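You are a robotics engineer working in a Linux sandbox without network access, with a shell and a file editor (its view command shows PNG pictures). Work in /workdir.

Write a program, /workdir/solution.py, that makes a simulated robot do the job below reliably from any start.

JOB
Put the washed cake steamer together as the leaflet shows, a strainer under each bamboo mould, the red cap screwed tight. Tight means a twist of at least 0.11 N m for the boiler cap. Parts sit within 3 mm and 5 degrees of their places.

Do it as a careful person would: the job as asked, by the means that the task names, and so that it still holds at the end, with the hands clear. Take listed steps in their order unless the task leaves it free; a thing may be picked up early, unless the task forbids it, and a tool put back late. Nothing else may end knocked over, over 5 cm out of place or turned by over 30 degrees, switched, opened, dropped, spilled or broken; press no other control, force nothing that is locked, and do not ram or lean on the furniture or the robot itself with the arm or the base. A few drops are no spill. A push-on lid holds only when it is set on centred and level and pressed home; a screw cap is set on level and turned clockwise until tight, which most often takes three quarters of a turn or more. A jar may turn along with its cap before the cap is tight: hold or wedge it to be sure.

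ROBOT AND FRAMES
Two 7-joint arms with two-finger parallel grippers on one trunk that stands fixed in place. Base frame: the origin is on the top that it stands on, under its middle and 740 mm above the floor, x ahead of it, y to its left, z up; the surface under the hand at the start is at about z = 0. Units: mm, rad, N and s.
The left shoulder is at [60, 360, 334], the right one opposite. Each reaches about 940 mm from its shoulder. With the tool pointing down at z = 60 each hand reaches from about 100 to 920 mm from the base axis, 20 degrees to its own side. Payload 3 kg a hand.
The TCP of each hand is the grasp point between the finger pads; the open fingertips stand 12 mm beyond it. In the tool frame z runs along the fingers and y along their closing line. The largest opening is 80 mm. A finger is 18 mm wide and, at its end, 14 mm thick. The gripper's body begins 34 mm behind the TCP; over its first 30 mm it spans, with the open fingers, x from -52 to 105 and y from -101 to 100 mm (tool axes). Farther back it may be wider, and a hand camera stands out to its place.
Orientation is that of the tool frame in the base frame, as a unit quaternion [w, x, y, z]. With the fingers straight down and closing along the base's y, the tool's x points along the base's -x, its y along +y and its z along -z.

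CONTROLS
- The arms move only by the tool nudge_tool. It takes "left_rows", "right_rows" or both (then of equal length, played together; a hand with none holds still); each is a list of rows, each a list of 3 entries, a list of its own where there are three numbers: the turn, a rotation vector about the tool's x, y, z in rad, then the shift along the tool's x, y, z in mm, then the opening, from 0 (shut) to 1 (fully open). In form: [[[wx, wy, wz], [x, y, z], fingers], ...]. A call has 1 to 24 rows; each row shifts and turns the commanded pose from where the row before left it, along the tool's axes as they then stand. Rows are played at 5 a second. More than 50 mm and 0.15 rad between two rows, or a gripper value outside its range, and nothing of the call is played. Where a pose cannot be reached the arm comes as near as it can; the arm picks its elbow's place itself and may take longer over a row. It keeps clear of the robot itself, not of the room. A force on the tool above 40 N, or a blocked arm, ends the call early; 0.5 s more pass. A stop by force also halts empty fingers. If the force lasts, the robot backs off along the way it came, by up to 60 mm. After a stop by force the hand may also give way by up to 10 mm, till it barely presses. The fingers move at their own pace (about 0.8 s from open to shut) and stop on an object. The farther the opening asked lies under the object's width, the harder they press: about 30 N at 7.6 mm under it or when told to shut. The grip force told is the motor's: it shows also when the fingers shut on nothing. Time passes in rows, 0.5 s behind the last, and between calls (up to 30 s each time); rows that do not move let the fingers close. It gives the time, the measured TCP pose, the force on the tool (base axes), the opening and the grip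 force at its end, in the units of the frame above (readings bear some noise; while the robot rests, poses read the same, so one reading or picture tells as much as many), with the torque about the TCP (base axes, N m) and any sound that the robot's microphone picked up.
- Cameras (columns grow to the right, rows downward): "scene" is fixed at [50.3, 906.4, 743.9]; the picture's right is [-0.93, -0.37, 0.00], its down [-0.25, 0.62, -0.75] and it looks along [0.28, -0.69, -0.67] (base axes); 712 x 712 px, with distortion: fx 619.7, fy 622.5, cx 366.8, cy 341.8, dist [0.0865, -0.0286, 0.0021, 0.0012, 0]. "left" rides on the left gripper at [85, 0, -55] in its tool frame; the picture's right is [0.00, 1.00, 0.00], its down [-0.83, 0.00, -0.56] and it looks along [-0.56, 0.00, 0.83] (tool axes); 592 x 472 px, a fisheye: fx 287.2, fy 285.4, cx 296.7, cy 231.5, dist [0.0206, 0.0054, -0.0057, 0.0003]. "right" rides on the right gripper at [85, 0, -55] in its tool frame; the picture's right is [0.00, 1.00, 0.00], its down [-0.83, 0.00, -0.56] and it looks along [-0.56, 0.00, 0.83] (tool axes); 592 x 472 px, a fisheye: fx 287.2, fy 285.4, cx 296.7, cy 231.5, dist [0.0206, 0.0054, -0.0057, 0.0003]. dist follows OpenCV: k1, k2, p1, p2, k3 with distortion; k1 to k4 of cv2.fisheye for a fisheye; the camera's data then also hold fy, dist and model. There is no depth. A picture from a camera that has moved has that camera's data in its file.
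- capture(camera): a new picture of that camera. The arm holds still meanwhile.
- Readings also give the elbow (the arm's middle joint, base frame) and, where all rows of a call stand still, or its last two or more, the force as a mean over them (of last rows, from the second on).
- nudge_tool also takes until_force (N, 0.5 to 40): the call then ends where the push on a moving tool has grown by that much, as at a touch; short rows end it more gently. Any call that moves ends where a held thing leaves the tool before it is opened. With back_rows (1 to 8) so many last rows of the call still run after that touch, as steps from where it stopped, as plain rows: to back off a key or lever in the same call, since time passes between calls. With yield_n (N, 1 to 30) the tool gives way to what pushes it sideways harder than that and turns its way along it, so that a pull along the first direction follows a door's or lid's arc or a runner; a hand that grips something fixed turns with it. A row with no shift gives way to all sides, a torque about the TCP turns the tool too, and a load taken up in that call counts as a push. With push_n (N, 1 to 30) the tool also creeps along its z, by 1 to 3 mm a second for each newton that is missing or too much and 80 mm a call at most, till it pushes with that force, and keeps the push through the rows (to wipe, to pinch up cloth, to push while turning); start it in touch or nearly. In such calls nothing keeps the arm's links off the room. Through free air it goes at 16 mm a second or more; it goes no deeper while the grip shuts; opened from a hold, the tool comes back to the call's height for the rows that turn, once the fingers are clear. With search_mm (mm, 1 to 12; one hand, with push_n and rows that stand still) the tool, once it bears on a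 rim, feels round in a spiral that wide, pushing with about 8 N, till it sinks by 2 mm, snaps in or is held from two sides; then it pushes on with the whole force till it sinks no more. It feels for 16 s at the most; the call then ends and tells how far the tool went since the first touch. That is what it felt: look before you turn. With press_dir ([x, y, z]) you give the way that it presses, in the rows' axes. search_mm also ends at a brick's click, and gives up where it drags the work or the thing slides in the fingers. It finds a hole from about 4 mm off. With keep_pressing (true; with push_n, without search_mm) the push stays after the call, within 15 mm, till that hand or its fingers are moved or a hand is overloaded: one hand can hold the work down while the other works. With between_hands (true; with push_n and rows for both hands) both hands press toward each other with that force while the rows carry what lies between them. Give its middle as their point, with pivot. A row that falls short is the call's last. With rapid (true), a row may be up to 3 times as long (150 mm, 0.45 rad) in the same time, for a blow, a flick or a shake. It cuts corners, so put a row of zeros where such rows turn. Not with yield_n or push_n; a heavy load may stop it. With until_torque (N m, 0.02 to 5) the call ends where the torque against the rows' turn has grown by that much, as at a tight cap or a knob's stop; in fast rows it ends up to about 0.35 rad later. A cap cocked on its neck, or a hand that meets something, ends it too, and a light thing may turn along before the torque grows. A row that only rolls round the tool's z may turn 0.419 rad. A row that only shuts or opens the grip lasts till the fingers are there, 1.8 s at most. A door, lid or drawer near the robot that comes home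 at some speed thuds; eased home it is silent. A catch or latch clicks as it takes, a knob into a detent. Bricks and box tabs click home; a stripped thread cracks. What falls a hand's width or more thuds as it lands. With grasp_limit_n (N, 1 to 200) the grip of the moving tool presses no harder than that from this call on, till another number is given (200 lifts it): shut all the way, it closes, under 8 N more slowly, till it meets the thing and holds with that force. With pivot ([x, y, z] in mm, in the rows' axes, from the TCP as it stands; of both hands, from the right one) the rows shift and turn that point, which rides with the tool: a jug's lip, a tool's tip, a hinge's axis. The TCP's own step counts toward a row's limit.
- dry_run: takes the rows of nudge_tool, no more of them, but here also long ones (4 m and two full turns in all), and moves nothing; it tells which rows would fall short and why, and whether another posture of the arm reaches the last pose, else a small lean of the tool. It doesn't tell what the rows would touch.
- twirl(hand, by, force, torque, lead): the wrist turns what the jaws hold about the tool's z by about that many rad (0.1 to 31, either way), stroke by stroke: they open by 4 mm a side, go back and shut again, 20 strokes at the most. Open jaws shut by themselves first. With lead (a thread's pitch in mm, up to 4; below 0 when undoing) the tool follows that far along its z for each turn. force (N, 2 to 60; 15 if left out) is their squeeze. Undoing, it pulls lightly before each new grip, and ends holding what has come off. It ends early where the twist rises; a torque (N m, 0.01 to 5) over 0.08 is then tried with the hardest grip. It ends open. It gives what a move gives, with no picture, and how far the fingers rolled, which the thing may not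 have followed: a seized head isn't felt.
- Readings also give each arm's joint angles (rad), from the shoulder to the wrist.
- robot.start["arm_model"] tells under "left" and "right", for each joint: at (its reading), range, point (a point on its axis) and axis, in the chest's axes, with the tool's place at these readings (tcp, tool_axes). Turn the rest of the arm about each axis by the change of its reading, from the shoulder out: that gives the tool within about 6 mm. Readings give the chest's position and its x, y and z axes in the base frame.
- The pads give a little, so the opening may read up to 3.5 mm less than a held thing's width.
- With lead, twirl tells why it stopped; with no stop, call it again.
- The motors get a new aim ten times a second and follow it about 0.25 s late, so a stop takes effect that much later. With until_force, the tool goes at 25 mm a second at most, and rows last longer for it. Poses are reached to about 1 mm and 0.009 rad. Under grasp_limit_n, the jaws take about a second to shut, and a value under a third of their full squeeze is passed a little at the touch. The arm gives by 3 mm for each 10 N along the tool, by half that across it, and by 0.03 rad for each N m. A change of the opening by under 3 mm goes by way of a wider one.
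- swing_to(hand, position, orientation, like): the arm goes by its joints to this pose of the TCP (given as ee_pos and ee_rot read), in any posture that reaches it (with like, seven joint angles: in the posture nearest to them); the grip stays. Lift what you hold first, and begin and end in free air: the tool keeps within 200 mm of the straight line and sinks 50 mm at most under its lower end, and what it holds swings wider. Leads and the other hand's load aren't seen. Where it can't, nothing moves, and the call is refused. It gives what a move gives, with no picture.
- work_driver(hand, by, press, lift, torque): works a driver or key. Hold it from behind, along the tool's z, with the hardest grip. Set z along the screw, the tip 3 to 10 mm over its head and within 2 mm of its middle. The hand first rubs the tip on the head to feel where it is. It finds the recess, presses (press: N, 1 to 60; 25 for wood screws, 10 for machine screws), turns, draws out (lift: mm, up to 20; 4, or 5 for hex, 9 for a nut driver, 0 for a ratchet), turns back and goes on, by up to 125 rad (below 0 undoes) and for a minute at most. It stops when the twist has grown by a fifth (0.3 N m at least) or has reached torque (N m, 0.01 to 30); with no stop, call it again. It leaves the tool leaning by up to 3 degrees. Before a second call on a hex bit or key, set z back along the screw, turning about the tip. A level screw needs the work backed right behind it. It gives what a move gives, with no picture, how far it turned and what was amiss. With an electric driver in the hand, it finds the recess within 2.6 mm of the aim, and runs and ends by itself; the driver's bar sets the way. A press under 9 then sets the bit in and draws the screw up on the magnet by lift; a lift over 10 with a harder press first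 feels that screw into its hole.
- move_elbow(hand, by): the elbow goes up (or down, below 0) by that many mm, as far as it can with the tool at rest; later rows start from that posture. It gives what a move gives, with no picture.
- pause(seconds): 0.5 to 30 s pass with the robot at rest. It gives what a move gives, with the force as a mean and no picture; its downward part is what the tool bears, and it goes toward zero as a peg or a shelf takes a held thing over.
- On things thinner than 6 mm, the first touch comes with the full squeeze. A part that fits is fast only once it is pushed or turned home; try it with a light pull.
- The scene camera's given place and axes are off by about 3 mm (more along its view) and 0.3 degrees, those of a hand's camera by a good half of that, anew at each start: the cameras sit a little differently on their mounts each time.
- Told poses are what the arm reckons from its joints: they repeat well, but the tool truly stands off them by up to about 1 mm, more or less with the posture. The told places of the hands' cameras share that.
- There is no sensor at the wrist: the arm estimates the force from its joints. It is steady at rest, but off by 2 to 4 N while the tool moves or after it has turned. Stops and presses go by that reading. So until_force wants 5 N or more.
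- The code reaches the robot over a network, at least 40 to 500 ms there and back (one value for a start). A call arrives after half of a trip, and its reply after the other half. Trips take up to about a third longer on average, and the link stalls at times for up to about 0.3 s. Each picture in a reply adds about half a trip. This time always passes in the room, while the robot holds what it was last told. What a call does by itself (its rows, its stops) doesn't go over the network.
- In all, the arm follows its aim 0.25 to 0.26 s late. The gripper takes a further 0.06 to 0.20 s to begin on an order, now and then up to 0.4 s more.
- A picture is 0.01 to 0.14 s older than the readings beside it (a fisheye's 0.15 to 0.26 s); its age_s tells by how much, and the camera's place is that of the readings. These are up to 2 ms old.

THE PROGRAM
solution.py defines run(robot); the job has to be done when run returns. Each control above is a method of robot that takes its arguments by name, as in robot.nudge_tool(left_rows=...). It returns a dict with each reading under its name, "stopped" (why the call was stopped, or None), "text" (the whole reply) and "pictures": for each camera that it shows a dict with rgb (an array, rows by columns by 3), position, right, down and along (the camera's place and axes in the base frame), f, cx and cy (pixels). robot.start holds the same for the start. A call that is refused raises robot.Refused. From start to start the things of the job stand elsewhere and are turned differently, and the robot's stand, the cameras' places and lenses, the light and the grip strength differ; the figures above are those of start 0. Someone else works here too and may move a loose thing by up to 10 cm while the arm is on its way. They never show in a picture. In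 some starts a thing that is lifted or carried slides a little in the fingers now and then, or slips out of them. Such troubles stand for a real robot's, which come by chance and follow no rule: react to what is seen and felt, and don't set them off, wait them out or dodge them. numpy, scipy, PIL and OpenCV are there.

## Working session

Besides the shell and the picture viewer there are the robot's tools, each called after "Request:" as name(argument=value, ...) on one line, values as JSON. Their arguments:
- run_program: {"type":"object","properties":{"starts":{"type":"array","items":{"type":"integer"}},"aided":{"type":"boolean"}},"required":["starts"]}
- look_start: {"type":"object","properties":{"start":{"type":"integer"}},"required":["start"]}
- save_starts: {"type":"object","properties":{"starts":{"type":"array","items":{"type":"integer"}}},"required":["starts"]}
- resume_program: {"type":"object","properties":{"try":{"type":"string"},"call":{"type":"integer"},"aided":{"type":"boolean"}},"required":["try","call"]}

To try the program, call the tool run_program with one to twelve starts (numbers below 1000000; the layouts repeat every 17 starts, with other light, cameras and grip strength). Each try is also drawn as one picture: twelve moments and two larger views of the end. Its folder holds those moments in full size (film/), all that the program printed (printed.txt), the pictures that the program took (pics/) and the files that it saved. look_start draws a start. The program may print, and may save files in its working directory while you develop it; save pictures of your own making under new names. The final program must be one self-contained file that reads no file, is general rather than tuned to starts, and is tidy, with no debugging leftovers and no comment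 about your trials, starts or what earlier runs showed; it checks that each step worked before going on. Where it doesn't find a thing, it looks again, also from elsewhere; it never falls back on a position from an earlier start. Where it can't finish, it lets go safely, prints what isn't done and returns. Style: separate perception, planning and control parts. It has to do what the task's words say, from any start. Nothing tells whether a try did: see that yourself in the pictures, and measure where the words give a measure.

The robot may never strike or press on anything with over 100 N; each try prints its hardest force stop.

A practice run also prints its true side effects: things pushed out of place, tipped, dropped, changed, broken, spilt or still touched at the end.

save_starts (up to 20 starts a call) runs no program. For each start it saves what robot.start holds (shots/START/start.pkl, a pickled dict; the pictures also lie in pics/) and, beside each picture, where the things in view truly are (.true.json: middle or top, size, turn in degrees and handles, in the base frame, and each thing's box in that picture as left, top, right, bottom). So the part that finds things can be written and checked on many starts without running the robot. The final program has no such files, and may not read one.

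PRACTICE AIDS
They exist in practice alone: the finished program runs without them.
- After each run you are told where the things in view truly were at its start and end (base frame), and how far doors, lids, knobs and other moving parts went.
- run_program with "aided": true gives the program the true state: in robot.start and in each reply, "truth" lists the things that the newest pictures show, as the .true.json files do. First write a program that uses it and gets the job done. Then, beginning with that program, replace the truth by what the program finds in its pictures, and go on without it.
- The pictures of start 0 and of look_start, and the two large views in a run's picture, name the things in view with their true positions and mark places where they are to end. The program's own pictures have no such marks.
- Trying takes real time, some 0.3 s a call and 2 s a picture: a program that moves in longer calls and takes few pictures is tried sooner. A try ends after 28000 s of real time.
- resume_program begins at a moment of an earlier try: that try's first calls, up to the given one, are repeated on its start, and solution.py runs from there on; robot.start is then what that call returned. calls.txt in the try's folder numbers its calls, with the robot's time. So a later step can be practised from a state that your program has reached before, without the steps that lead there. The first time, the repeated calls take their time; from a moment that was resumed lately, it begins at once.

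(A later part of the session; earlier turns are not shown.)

```bash
cd /workdir && ls -la . src dev && cat src/00_head.py src/05_things.py
```

```text
.:
total 228
drwxr-xr-x 10 agent agent  4096 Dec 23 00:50 .
drwxr-xr-x 22 root  root   4096 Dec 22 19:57 ..
-rw-r--r--  1 agent agent   487 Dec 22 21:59 build.py
drwxr-xr-x  2 agent agent  4096 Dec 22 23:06 dev
-rw-r--r--  1 agent agent  1378 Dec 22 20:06 explore_base.py
-rw-r--r--  1 agent agent  4403 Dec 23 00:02 fake.py
-rw-r--r--  1 agent agent  2525 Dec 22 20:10 geo.py
-rw-r--r--  1 agent agent  1074 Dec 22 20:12 kin0.py
-rw-r--r--  1 agent agent   939 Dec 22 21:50 layouts.py
-rw-r--r--  1 agent agent  1140 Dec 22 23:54 logs.py
-rw-r--r--  1 agent agent  1409 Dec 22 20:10 m1.py
-rw-r--r--  1 agent agent  1073 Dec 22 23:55 m10.py
-rw-r--r--  1 agent agent   750 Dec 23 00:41 m11.py
-rw-r--r--  1 agent agent  1183 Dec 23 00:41 m12.py
-rw-r--r--  1 agent agent  2020 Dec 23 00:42 m13.py
-rw-r--r--  1 agent agent  1273 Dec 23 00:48 m14.py
-rw-r--r--  1 agent agent  1021 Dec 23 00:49 m15.py
-rw-r--r--  1 agent agent  1490 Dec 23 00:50 m16.py
-rw-r--r--  1 agent agent   896 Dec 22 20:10 m2.py
-rw-r--r--  1 agent agent  1346 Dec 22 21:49 m3.py
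-rw-r--r--  1 agent agent   543 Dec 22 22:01 m4.py
-rw-r--r--  1 agent agent  1040 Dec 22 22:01 m5.py
-rw-r--r--  1 agent agent   756 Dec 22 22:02 m6.py
-rw-r--r--  1 agent agent  1553 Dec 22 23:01 m7.py
-rw-r--r--  1 agent agent  1299 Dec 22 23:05 m8.py
-rw-r--r--  1 agent agent  1261 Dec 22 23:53 m9.py
drwxr-xr-x  2 agent agent  4096 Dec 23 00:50 my
-rw-r--r--  1 agent agent  1659 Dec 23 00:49 pdata.py
drwxr-xr-x  2 agent agent  4096 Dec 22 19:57 pics
drwxr-xr-x  2 agent agent  4096 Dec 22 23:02 probes
drwxr-xr-x 27 agent agent  4096 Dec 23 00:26 runs
-rw-r--r--  1 agent agent   706 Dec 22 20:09 sheet.py
drwxr-xr-x 19 agent agent  4096 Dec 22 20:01 shots
-rw-r--r--  1 agent agent 62918 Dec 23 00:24 solution.py
drwxr-xr-x  2 agent agent  4096 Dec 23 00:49 src
drwxr-xr-x  3 agent agent  4096 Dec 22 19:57 start0
-rw-r--r--  1 agent agent   948 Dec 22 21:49 t_arm.py
-rw-r--r--  1 agent agent  2566 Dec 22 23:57 t_feas.py
-rw-r--r--  1 agent agent   678 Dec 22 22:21 t_way.py
-rw-r--r--  1 agent agent  1009 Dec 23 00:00 t_why.py
-rw-r--r--  1 agent agent   852 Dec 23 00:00 t_why2.py

dev:
total 28
drwxr-xr-x  2 agent agent 4096 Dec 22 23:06 .
drwxr-xr-x 10 agent agent 4096 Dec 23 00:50 ..
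-rw-r--r--  1 agent agent 4178 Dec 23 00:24 aided.py
-rw-r--r--  1 agent agent 2410 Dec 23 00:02 log.py
-rw-r--r--  1 agent agent 2855 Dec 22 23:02 probe1.py
-rw-r--r--  1 agent agent 2863 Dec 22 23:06 probe2.py

src:
total 100
drwxr-xr-x  2 agent agent  4096 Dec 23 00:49 .
drwxr-xr-x 10 agent agent  4096 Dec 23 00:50 ..
-rw-r--r--  1 agent agent  4463 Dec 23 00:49 00_head.py
-rw-r--r--  1 agent agent  3174 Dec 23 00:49 05_things.py
-rw-r--r--  1 agent agent  6764 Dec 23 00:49 10_view.py
-rw-r--r--  1 agent agent  4445 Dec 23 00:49 12_shapes.py
-rw-r--r--  1 agent agent  4419 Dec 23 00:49 14_fit.py
-rw-r--r--  1 agent agent  6613 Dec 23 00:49 20_arm.py
-rw-r--r--  1 agent agent 25451 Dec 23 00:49 25_plan.py
-rw-r--r--  1 agent agent 16664 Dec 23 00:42 30_control.py
"""Assembles the putu cake steamer: cap, nozzle plate, four strainers, four bamboo moulds.

Units are mm, rad and N, in the robot's base frame. The file has four parts: geometry,
perception (what stands where), planning (postures and paths that touch nothing) and
control (moving, gripping, checking).
"""
import itertools
from dataclasses import dataclass, field, replace
from functools import cached_property

import cv2
import numpy as np
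from scipy import ndimage
from scipy.sparse.csgraph import dijkstra
from scipy.spatial.distance import cdist
from scipy.spatial.transform import Rotation

# ======================================================================================
# Geometry
# ======================================================================================

UP = np.array([0.0, 0.0, 1.0])
OTHER = {"left": "right", "right": "left"}


def wrap(angle, period=2 * np.pi):
    return (angle + period / 2) % period - period / 2


def unit(vector):
    return vector / (np.linalg.norm(vector, axis=-1, keepdims=True) + 1e-12)


def turn(rotation_vector):
    return Rotation.from_rotvec(rotation_vector).as_matrix()


def turn_z(angle):
    return turn(angle * UP)


def aligned(axis):
    """The least turn that takes z to the given direction."""
    across = np.cross(UP, unit(axis))
    return turn(unit(across) * np.arctan2(np.linalg.norm(across), unit(axis)[2]))


def pose(position=(0, 0, 0), rotation=np.eye(3)):
    T = np.eye(4)
    T[:3, :3], T[:3, 3] = rotation, position
    return T


def invert(T):
    inverse = np.zeros_like(T)
    inverse[..., :3, :3] = np.swapaxes(T[..., :3, :3], -1, -2)
    inverse[..., :3, 3] = -np.einsum("...ji,...j->...i", T[..., :3, :3], T[..., :3, 3])
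    inverse[..., 3, 3] = 1
    return inverse


def carry(T, points):
    """Points given in the frame T (or in each of many frames), in T's parent frame."""
    return np.asarray(points, float) @ np.swapaxes(T[..., :3, :3], -1, -2) + T[..., None, :3, 3]


def shifted(T, offset):
    moved = np.array(T)
    moved[..., :3, 3] += offset
    return moved


def heading(T):
    return np.arctan2(T[1, 0], T[0, 0])


def lean(T):
    """Angle between the frame's z and the vertical."""
    return np.arccos(np.clip(T[2, 2], -1, 1))


def downward(yaw, pitch=0.0):
    """Tool orientation with the fingers down and closing level; a positive pitch raises the camera."""
    return turn_z(yaw) @ np.diag([-1.0, 1.0, -1.0]) @ turn([0, pitch, 0])


def between(start, end, count):
    """Poses along the straight way from start to end, without the start."""
    spin = Rotation.from_matrix(start[:3, :3].T @ end[:3, :3]).as_rotvec()
    return [pose(start[:3, 3] + s * (end[:3, 3] - start[:3, 3]), start[:3, :3] @ turn(s * spin))
            for s in np.arange(1, count + 1) / count]


def separation(a, b):
    """Distance and angle between two poses."""
    return np.linalg.norm(a[:3, 3] - b[:3, 3]), Rotation.from_matrix(a[:3, :3].T @ b[:3, :3]).magnitude()


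class Solid:
    """A box (half its length and width) or a cylinder (a radius) between two heights of a frame."""

    def __init__(self, frame, half, bottom, top, at=(0, 0)):
        self.rotation = frame[:3, :3]
        self.centre = carry(frame, [at[0], at[1], (bottom + top) / 2])[0]
        self.round = np.ndim(half) == 0
        self.half = np.append(half, (top - bottom) / 2)
        self.extent = np.abs(self.rotation) @ np.append(np.ones(2) * half, self.half[-1])

    def distance(self, points):
        p = np.abs((points - self.centre) @ self.rotation)
        beyond = (np.stack([np.hypot(p[:, 0], p[:, 1]), p[:, 2]], 1) if self.round else p) - self.half
        return np.linalg.norm(np.maximum(beyond, 0), axis=1) + np.minimum(beyond.max(1), 0)

    def blocks(self, points, eye):
        """Whether it stands between the points and the eye."""
        ways, to_centre = unit(eye - points), self.centre - points
        along, size = (to_centre * ways).sum(1), np.linalg.norm(self.extent)
        near = np.flatnonzero(np.linalg.norm(to_centre - np.maximum(along, 0)[:, None] * ways, axis=1) < size)
        reach = np.clip(along[near, None] + size * np.linspace(-1, 1, 25), 4, np.linalg.norm(eye - points[near], axis=1)[:, None])
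        probes = points[near, None] + reach[..., None] * ways[near, None]
        blocked = np.zeros(len(points), bool)
        blocked[near] = (self.distance(probes.reshape(-1, 3)).reshape(reach.shape) < 0.5).any(1)
        return blocked



# ======================================================================================
# The things of the job. Each frame has its origin in the middle of the thing's foot.
# ======================================================================================

@dataclass(frozen=True)
class Kind:
    name: str
    radius: float     # where the fingers take it
    height: float
    grip: float       # height of the TCP over its foot
    overlap: float    # how far it goes down over what holds it


CAP = Kind("cap", 18.5, 18.0, 16.0, 5.0)
PLATE = Kind("nozzle plate", 14.0, 44.0, 35.0, 10.0)
STRAINER = Kind("strainer", 16.0, 19.0, 17.0, 15.0)
MOULD = Kind("mould", 22.5, 75.0, 60.0, 19.0)

BOILER_HALF, BOILER_RIM = np.array([135.0, 80.0]), 96.0     # x points from the middle to the neck
DECK_EDGE = 63.0
NECK, NECK_RADIUS, NECK_BORE = np.array([100.0, 0.0, 113.0]), 13.5, 10.0
CAP_SEAT = np.array([100.0, 0.0, 109.0])
THREAD_PITCH = 2.5
PLATE_SEAT = np.array([-35.0, 0.0, 86.5])
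PLATE_HALF, PLATE_FACE = np.array([100.0, 81.0]), 11.0
NOZZLES = np.array([(x, y, 26.0) for x in (-58, 58) for y in (-42, 42)])
NOZZLE_RADIUS, NOZZLE_FOOT = 11.3, 13.0
TRAY_HALF, TRAY_FLOOR, TRAY_RIM = np.array([180.0, 160.0]), 4.0, 14.0
LEAFLET_HALF_WIDTH, LEAFLET_LENGTH, LEAFLET_LEAN = 210.0, 305.0, np.radians(30)   # origin under its front edge


@dataclass(eq=False)
class Thing:
    kind: Kind
    pose: np.ndarray
    fitted: bool = False


@dataclass
class Scene:
    boiler: np.ndarray = None
    leaflet: np.ndarray = None
    trays: list = field(default_factory=list)
    walls: list = field(default_factory=list)      # frames on the wall's foot, x into the wall
    things: list = field(default_factory=list)
    fixed_camera: np.ndarray = None

    def loose(self, kind):
        return [thing for thing in self.things if thing.kind is kind and not thing.fitted]

    def ground(self, point):
        """Height of the table or the tray under a point."""
        on_tray = any((np.abs(carry(invert(tray), point)[0, :2]) < TRAY_HALF).all() for tray in self.trays)
        return TRAY_FLOOR if on_tray else 0.0


HAND_CAMERA = np.array([85.0, 0.0, -55.0])
FULL_OPENING = 80.0
FINGER_BALLS = 16


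def hand_balls(width):
    """Balls (x, y, z, radius) that cover the gripper, in the tool frame; the fingers come last."""
    balls = [(x, y, -44, 10) for x in (-10.5, 10.5) for y in np.linspace(-91, 91, 14)]
    balls += [(0, y, -62, 22) for y in np.linspace(-80, 80, 9)]
    balls += [(0, y, -86, 31 - abs(y) / 10) for y in np.linspace(-78, 78, 7)]
    balls += [(0, y, -108, 16) for y in (-88, -60, 60, 88)]
    balls += [(-46, y, z, 7) for y in (-10, 10) for z in (-50, -59, -68, -77)] + [(-34, y, -51, 7) for y in (-10, 10)]
    balls += [(x, y, z, 8.5) for x, z in ((86, -64), (96, -57), (103, -67), (93, -74)) for y in (-6, 6)]
    balls += [(72, 0, -76, 7), (58, 0, -82, 7), (44, 0, -88, 7)]
    for side in (-1, 1):
        y = width / 2
        balls += [(x, side * (y + 7), z, 7) for x in (-2.5, 2.5) for z in (5, -2)]
        balls += [(0, side * (y + out), z, 10.5) for out, z in ((10, -10), (14, -17), (17, -23), (17, -30))]
    return np.array(balls, float)
```

```bash
cd /workdir && cat src/10_view.py src/12_shapes.py src/14_fit.py
```

```text
# ======================================================================================
# Perception: pictures
# ======================================================================================

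EDGE, SPOT, RED, TAN = range(4)     # what a point of a shape looks like in a picture


def band(value, low, high, softness=0.16):
    return np.clip(np.minimum(value - low, high - value) / softness + 0.5, 0, 1)


def sample(image, pixels, interpolation=cv2.INTER_LINEAR):
    """An image's values at a table of pixel positions."""
    return cv2.remap(image, np.ascontiguousarray(pixels, np.float32), None, interpolation, borderMode=cv2.BORDER_REPLICATE)


class View:
    """A picture with its camera model. A hand camera's view also knows its tool's pose and the fingers' width."""

    def __init__(self, picture, tool=None, width=None, camera_error=np.zeros(3)):
        self.tool, self.width = tool, width
        self.position = np.array(picture["position"], float) + (0 if tool is None else tool[:3, :3] @ camera_error)
        u, _, v = np.linalg.svd(np.array([picture["right"], picture["down"], picture["along"]], float))
        self.axes = u @ v
        self.focal = np.array([picture["f"], picture.get("fy", picture["f"])], float)
        self.middle = np.array([picture["cx"], picture["cy"]], float)
        self.dist, self.fisheye = list(picture["dist"]), picture["model"] == "fisheye"
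        self.rgb = cv2.GaussianBlur(picture["rgb"].astype(np.float32), (0, 0), 0.7)
        self.logs = np.log(self.rgb + 12)

    def project(self, points):
        x, y, z = np.moveaxis((points - self.position) @ self.axes.T, -1, 0)
        if self.fisheye:
            r = np.hypot(x, y) + 1e-9
            angle = np.minimum(np.arctan2(r, z), 1.5)
            scale = angle * np.polyval(self.dist[::-1] + [1], angle * angle) / r
            return np.stack([x * scale, y * scale], -1) * self.focal + self.middle
        x, y = (np.clip(v / np.maximum(z, 1), -1, 1) for v in (x, y))
        (k1, k2, p1, p2, k3), rr = self.dist, x * x + y * y
        scale = np.polyval([k3, k2, k1, 1], rr) + 2 * (p1 * y + p2 * x)
        return np.stack([x * scale + p2 * rr, y * scale + p1 * rr], -1) * self.focal + self.middle

    def normals(self, points, tangents):
        """The picture's directions across edges."""
        return unit(self.project(points + 0.2 * tangents) - self.project(points - 0.2 * tangents))[..., ::-1] * [1, -1]

    @cached_property
    def edges(self):
        """Per pixel the squared colour slope, and its share by direction as the cosine and sine of twice the angle."""
        gx, gy = (cv2.Scharr(self.logs, cv2.CV_32F, dx, 1 - dx, scale=1 / 32) for dx in (1, 0))
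        return np.dstack([(gx * gx + gy * gy).sum(2), (gx * gx - gy * gy).sum(2), (2 * gx * gy).sum(2)])

    @cached_property
    def directions(self):
        """The edges' directions, of like strength for faint and for stark ones."""
        edges = cv2.GaussianBlur(self.edges, (0, 0), 0.7)
        return edges[..., 1:] / (edges[..., :1] + 4 * np.median(edges[..., 0]) + 3e-4)

    @cached_property
    def spots(self):
        grey = self.logs.mean(2)
        return cv2.GaussianBlur(grey, (0, 0), 2.8) - cv2.GaussianBlur(grey, (0, 0), 0.9)

    @cached_property
    def tints(self):
        """How well each pixel passes for a dark spot, for the cap's red, for bamboo or brass and for the walls' green."""
        warm, yellow = self.logs[..., 0] - self.logs[..., 1], self.logs[..., 1] - self.logs[..., 2]
        return np.dstack([self.spots / (np.abs(self.spots) + 0.04), band(warm - 0.6 * yellow, 0.42, 9),
                          band(warm, -0.12, 0.62) * band(yellow - 0.4 * warm, 0.24, 9),
                          band(warm, -9, -0.2) * band(yellow + 0.5 * warm, 0.35, 9)]).astype(np.float32)

    @cached_property
    def open_pixels(self):
        """The pixels that show the room, and not the gripper or the lens's dark surround."""
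        rows, columns = np.indices(self.rgb.shape[:2])
        mask = np.zeros(rows.shape, np.uint8)
        mask[3:-3, 3:-3] = 1
        if self.tool is not None:
            mask[np.hypot(columns - self.middle[0], rows - self.middle[1]) > 1.06 * self.focal[0]] = 0
            around = ring(1, 0, 12)[:, :3]
            for *centre, radius in hand_balls(self.width):
                if centre[0] < 20 and centre[2] > -50:
                    rim = carry(self.tool, centre + radius * around @ aligned(centre - HAND_CAMERA).T)
                    cv2.fillConvexPoly(mask, np.int32(np.round(self.project(rim))), 0)
            mask[np.maximum.accumulate((mask == 0) & (rows > self.middle[1] + 0.52 * self.focal[1]))] = 0
        return mask

    def sees(self, points, hiders=()):
        """Whether the points are in the picture and none of the solids stands before them."""
        pixels = np.round(self.project(points)).astype(int)
        height, width = self.open_pixels.shape
        seen = self.open_pixels[np.clip(pixels[:, 1], 0, height - 1), np.clip(pixels[:, 0], 0, width - 1)] > 0
        for solid in hiders:
            seen &= ~solid.blocks(points, self.position)
        return seen

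    def agreement(self, pixels, normals, looks):
        """How well a table of pixel positions, one column per point of a shape, shows these points: -1 to 1."""
        field, tints = sample(self.directions, pixels), sample(self.tints, pixels)
        edges = field[..., 0] * (normals[:, 0] ** 2 - normals[:, 1] ** 2) + field[..., 1] * 2 * normals[:, 0] * normals[:, 1]
        return np.choose(looks, [edges, tints[..., 0], tints[..., 1], tints[..., 2]])

    def nearest_marks(self, pixels, normals, looks, reach):
        """For each edge or spot the way along its normal to the likeliest one in the picture, and that one's weight."""
        steps = np.arange(-reach - 1, reach + 1.01, 0.5)
        across = pixels[:, None] + steps[:, None] * normals[:, None]
        edges = sample(self.edges, across, cv2.INTER_CUBIC)
        facing = edges[..., 1] * (normals[:, :1] ** 2 - normals[:, 1:] ** 2) + edges[..., 2] * 2 * normals[:, :1] * normals[:, 1:]
        profile = np.where(looks[:, None] == EDGE, np.sqrt(np.maximum(facing, 0)) / 0.03,
                           sample(self.spots, across, cv2.INTER_CUBIC) / 0.04)
        before, here, after = profile[:, :-2], profile[:, 1:-1], profile[:, 2:]
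        offsets = steps[1:-1] + 0.25 * (after - before) / np.maximum(2 * here - before - after, 1e-6)
        strength = np.where((here > before) & (here >= after) & (here > 0), here ** 2 / (1 + here ** 2), 0)
        weights = strength / (1 + (2 * offsets / reach) ** 2) ** 2
        best = np.arange(len(pixels)), weights.argmax(1)
        return np.where(weights[best] > 0, offsets[best], 0), weights[best]


# ======================================================================================
# Perception: shapes. Each gives, for an eye in the thing's frame, rows of a point, its tangent and its look.
# ======================================================================================

def marks(points, tangents=(1, 0, 0), look=EDGE):
    points = np.reshape(points, (-1, 3))
    return np.column_stack([points, np.broadcast_to(tangents, points.shape), np.full(len(points), look)])


def ring(radius, z, count=32, look=EDGE):
    angles = np.arange(count) * 2 * np.pi / count
    c, s = np.cos(angles), np.sin(angles)
    return marks(np.column_stack([radius * c, radius * s, np.full(count, z)]), np.column_stack([-s, c, 0 * c]), look)


def line(start, end, spacing):
    start, end = np.array(start, float), np.array(end, float)
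    count = int(np.linalg.norm(end - start) / spacing) + 1
    return marks(start + (np.arange(count)[:, None] + 0.5) / count * (end - start), unit(end - start))


def rectangle(half, z, spacing):
    corners = [(half[0] * a, half[1] * b, z) for a, b in ((1, 1), (-1, 1), (-1, -1), (1, -1), (1, 1))]
    return np.vstack([line(a, b, spacing) for a, b in zip(corners, corners[1:])])


def near_side(rows, eye):
    return rows[((eye[:2] - rows[:, :2]) * unit(rows[:, :2])).sum(1) > 0.1 * np.linalg.norm(eye[:2])]


def drum(eye, radius, low, high, count=32):
    """The edges of a cylinder."""
    parts = [ring(radius, z, count) if facing else near_side(ring(radius, z, count), eye)
             for z, facing in ((low, eye[2] < low), (high, eye[2] > high))]
    if np.hypot(*eye[:2]) > max(1.3 * radius, 0.25 * abs(eye[2] - high)):
        for side in (-1, 1):
            angle = np.arctan2(eye[1], eye[0]) + side * np.arccos(radius / np.hypot(*eye[:2]))
            x, y = radius * np.cos(angle), radius * np.sin(angle)
            parts.append(line((x, y, low), (x, y, high), 4))
    return np.vstack(parts)


def placed(shape, eye, at):
    """A shape that stands at some point of a larger one."""
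    return shape(eye - at) + np.append(at, np.zeros(4))


def cap_shape(eye):
    top = eye[2] > CAP.height / 2
    return np.vstack([drum(eye, CAP.radius, 0, CAP.height), ring(12 if top else 16.5, CAP.height * top, 16, RED),
                      near_side(ring(CAP.radius, CAP.height / 2, 16, RED), eye)])


def mould_shape(eye):
    end = MOULD.height * (eye[2] > MOULD.height / 2)
    parts = [drum(eye, MOULD.radius, 0, MOULD.height)]
    parts += [near_side(ring(MOULD.radius, z, 12, TAN), eye) for z in (10, 28, 47, 65)]
    if abs(eye[2] - MOULD.height / 2) > MOULD.height / 2 + 0.15 * np.hypot(*eye[:2]):
        parts += [ring(17.5, end), ring(20, end, 16, TAN)]
    return np.vstack(parts)


def strainer_shape(eye):
    parts = [drum(eye, STRAINER.radius, 0, STRAINER.height - 1)]
    if eye[2] > STRAINER.height + 0.2 * np.hypot(*eye[:2]):
        holes = np.vstack([ring(radius, STRAINER.height, count) for radius, count in ((0, 1), (5.6, 6), (10.6, 12))])
        parts += [marks(holes[:, :3], tangent, SPOT) for tangent in (unit(eye * [1, 1, 0]), unit(np.cross(UP, eye)))]
    return np.vstack(parts)


def nozzle_shape(eye):
    top = NOZZLES[0, 2]
    return np.vstack([ring(2.8, top, 12), ring(9, top, 20), drum(eye, NOZZLE_RADIUS, NOZZLE_FOOT, top - 4, 20),
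                      ring(6, top, 6, TAN), ring(25, NOZZLE_FOOT, 16)])


def plate_shape(eye):
    return np.vstack([rectangle(PLATE_HALF, PLATE_FACE, 10), ring(PLATE.radius, PLATE.height - 2, 20)]
                     + [placed(nozzle_shape, eye, nozzle * [1, 1, 0]) for nozzle in NOZZLES])


def neck_shape(eye):
    return np.vstack([drum(eye, NECK_RADIUS, BOILER_RIM, NECK[2]), ring(NECK_BORE, NECK[2]),
                      ring((NECK_RADIUS + NECK_BORE) / 2, NECK[2], 12, TAN)])


def boiler_shape(eye):
    return np.vstack([rectangle(BOILER_HALF, BOILER_RIM, 7),
                      line((DECK_EDGE, -BOILER_HALF[1], BOILER_RIM), (DECK_EDGE, BOILER_HALF[1], BOILER_RIM), 7)])


def tray_shape(eye):
    return rectangle(TRAY_HALF, TRAY_RIM, 10)


def leaflet_shape(eye):
    sheet = rectangle((LEAFLET_LENGTH / 2, LEAFLET_HALF_WIDTH), 0, 10)
    frame = pose(rotation=turn([0, LEAFLET_LEAN - np.pi / 2, 0])) @ pose([LEAFLET_LENGTH / 2, 0, 0])
    return marks(carry(frame, sheet[:, :3]), sheet[:, 3:6] @ frame[:3, :3].T)


SHAPES = {CAP: cap_shape, PLATE: plate_shape, STRAINER: strainer_shape, MOULD: mould_shape}


# ======================================================================================
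# Perception: fitting shapes to pictures
# ======================================================================================

@dataclass
class Match:
    pose: np.ndarray
    edges: float = 0.0      # how well the pictures show its edges, 0 to 1
    colours: float = 0.0    # and its spots and colours
    in_view: float = 0.0    # the share of it that the best view could show

    @property
    def score(self):
        return (self.edges + self.colours) * min(1.0, 0.6 + self.in_view)


def jolted(start, frame, steps):
    """The pose after each of some small shifts and turns along a frame's axes."""
    jolts = np.tile(np.eye(4), (len(steps), 1, 1))
    jolts[:, :3, :3], jolts[:, :3, 3] = turn(steps[:, 3:]), steps[:, :3]
    return frame @ jolts @ invert(frame) @ start


class Outline:
    """What one view could show of a shape at about some pose."""

    def __init__(self, view, shape, at, hiders):
        rows = shape(carry(invert(at), view.position)[0])
        seen = view.sees(carry(at, rows[:, :3]), hiders)
        self.view, self.in_view = view, seen.mean()
        self.points, self.looks = rows[seen, :3], rows[seen, 6].astype(int)
        self.normals = view.normals(carry(at, self.points), rows[seen, 3:6] @ at[:3, :3].T)

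    def pixels(self, poses):
        return self.view.project(carry(poses, self.points))

    def agreement(self, poses):
        return self.view.agreement(self.pixels(poses), self.normals, self.looks)


def outlines(views, shape, at, hiders):
    return [outline for outline in (Outline(view, shape, at, hiders) for view in views) if len(outline.looks) > 5]


def search(views, shape, start, spread, frame, hiders, tries):
    """The jolt of a pose, up to twice the spread, at which the pictures agree best with a shape."""
    rng, seen = np.random.default_rng(0), outlines(views, shape, start, hiders)
    steps = np.vstack([np.zeros(6), rng.uniform(-2, 2, (tries, 6)) * spread])
    for scatter in (0.3, 0.12, 0.05) if seen else ():
        poses = jolted(start, frame, steps)
        score = np.hstack([outline.agreement(poses) for outline in seen]).mean(1)
        best = steps[np.argsort(0.01 * ((steps / spread) ** 2).sum(1) - score)[:8]]
        steps = np.vstack([best, np.repeat(best, 25, 0) + rng.normal(0, scatter, (200, 6)) * spread])
    return steps[0]


def refine(views, shape, start, spread, frame, hiders, step):
    """Moves a shape from that jolt on till its edges and spots lie on those in the pictures."""
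    units = np.array([1, 1, 1, 0.01, 0.01, 0.01]) * 0.05
    for reach in (4, 3, 2.5, 2, 1.5, 1.5):
        poses = jolted(start, frame, step + np.vstack([np.zeros(6), np.diag(units)]))
        normal, pull = np.diag(spread ** -2.0), -step / spread ** 2
        for outline in outlines(views, shape, poses[0], hiders):
            pixels = outline.pixels(poses)
            offsets, weights = outline.view.nearest_marks(pixels[0], outline.normals, outline.looks, reach)
            slopes = ((pixels[1:] - pixels[0]) * outline.normals).sum(2) / units[:, None]
            weighted = slopes * weights * np.choose(outline.looks, [1, 4, 0, 0])
            normal, pull = normal + weighted @ slopes.T, pull + weighted @ offsets
        step = step + np.linalg.solve(normal, pull)
    return jolted(start, frame, step[None])[0]


def judge(views, shape, at, hiders=()):
    seen = outlines(views, shape, at, hiders)
    if not seen:
        return Match(at)
    agreement = np.hstack([outline.agreement(at[None])[0] for outline in seen])
    is_edge = np.hstack([outline.looks for outline in seen]) == EDGE
    edges, colours = (agreement[part].sum() / (part.sum() + 2) for part in (is_edge, ~is_edge))
    return Match(at, edges, colours, max(outline.in_view for outline in seen))


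def fit(views, shape, starts, spread, hiders=(), frame=None, tries=600):
    """The best match near any of some poses. spread: how far it may lie off along and about the axes of the frame."""
    spread, matches = np.array(spread, float), []
    for start in starts:
        axes = pose(start[:3, 3]) if frame is None else frame
        step = search(views, shape, start, spread, axes, hiders, tries)
        matches.append(judge(views, shape, refine(views, shape, start, spread, axes, hiders, step), hiders))
    return max(matches, key=lambda match: match.score)
```

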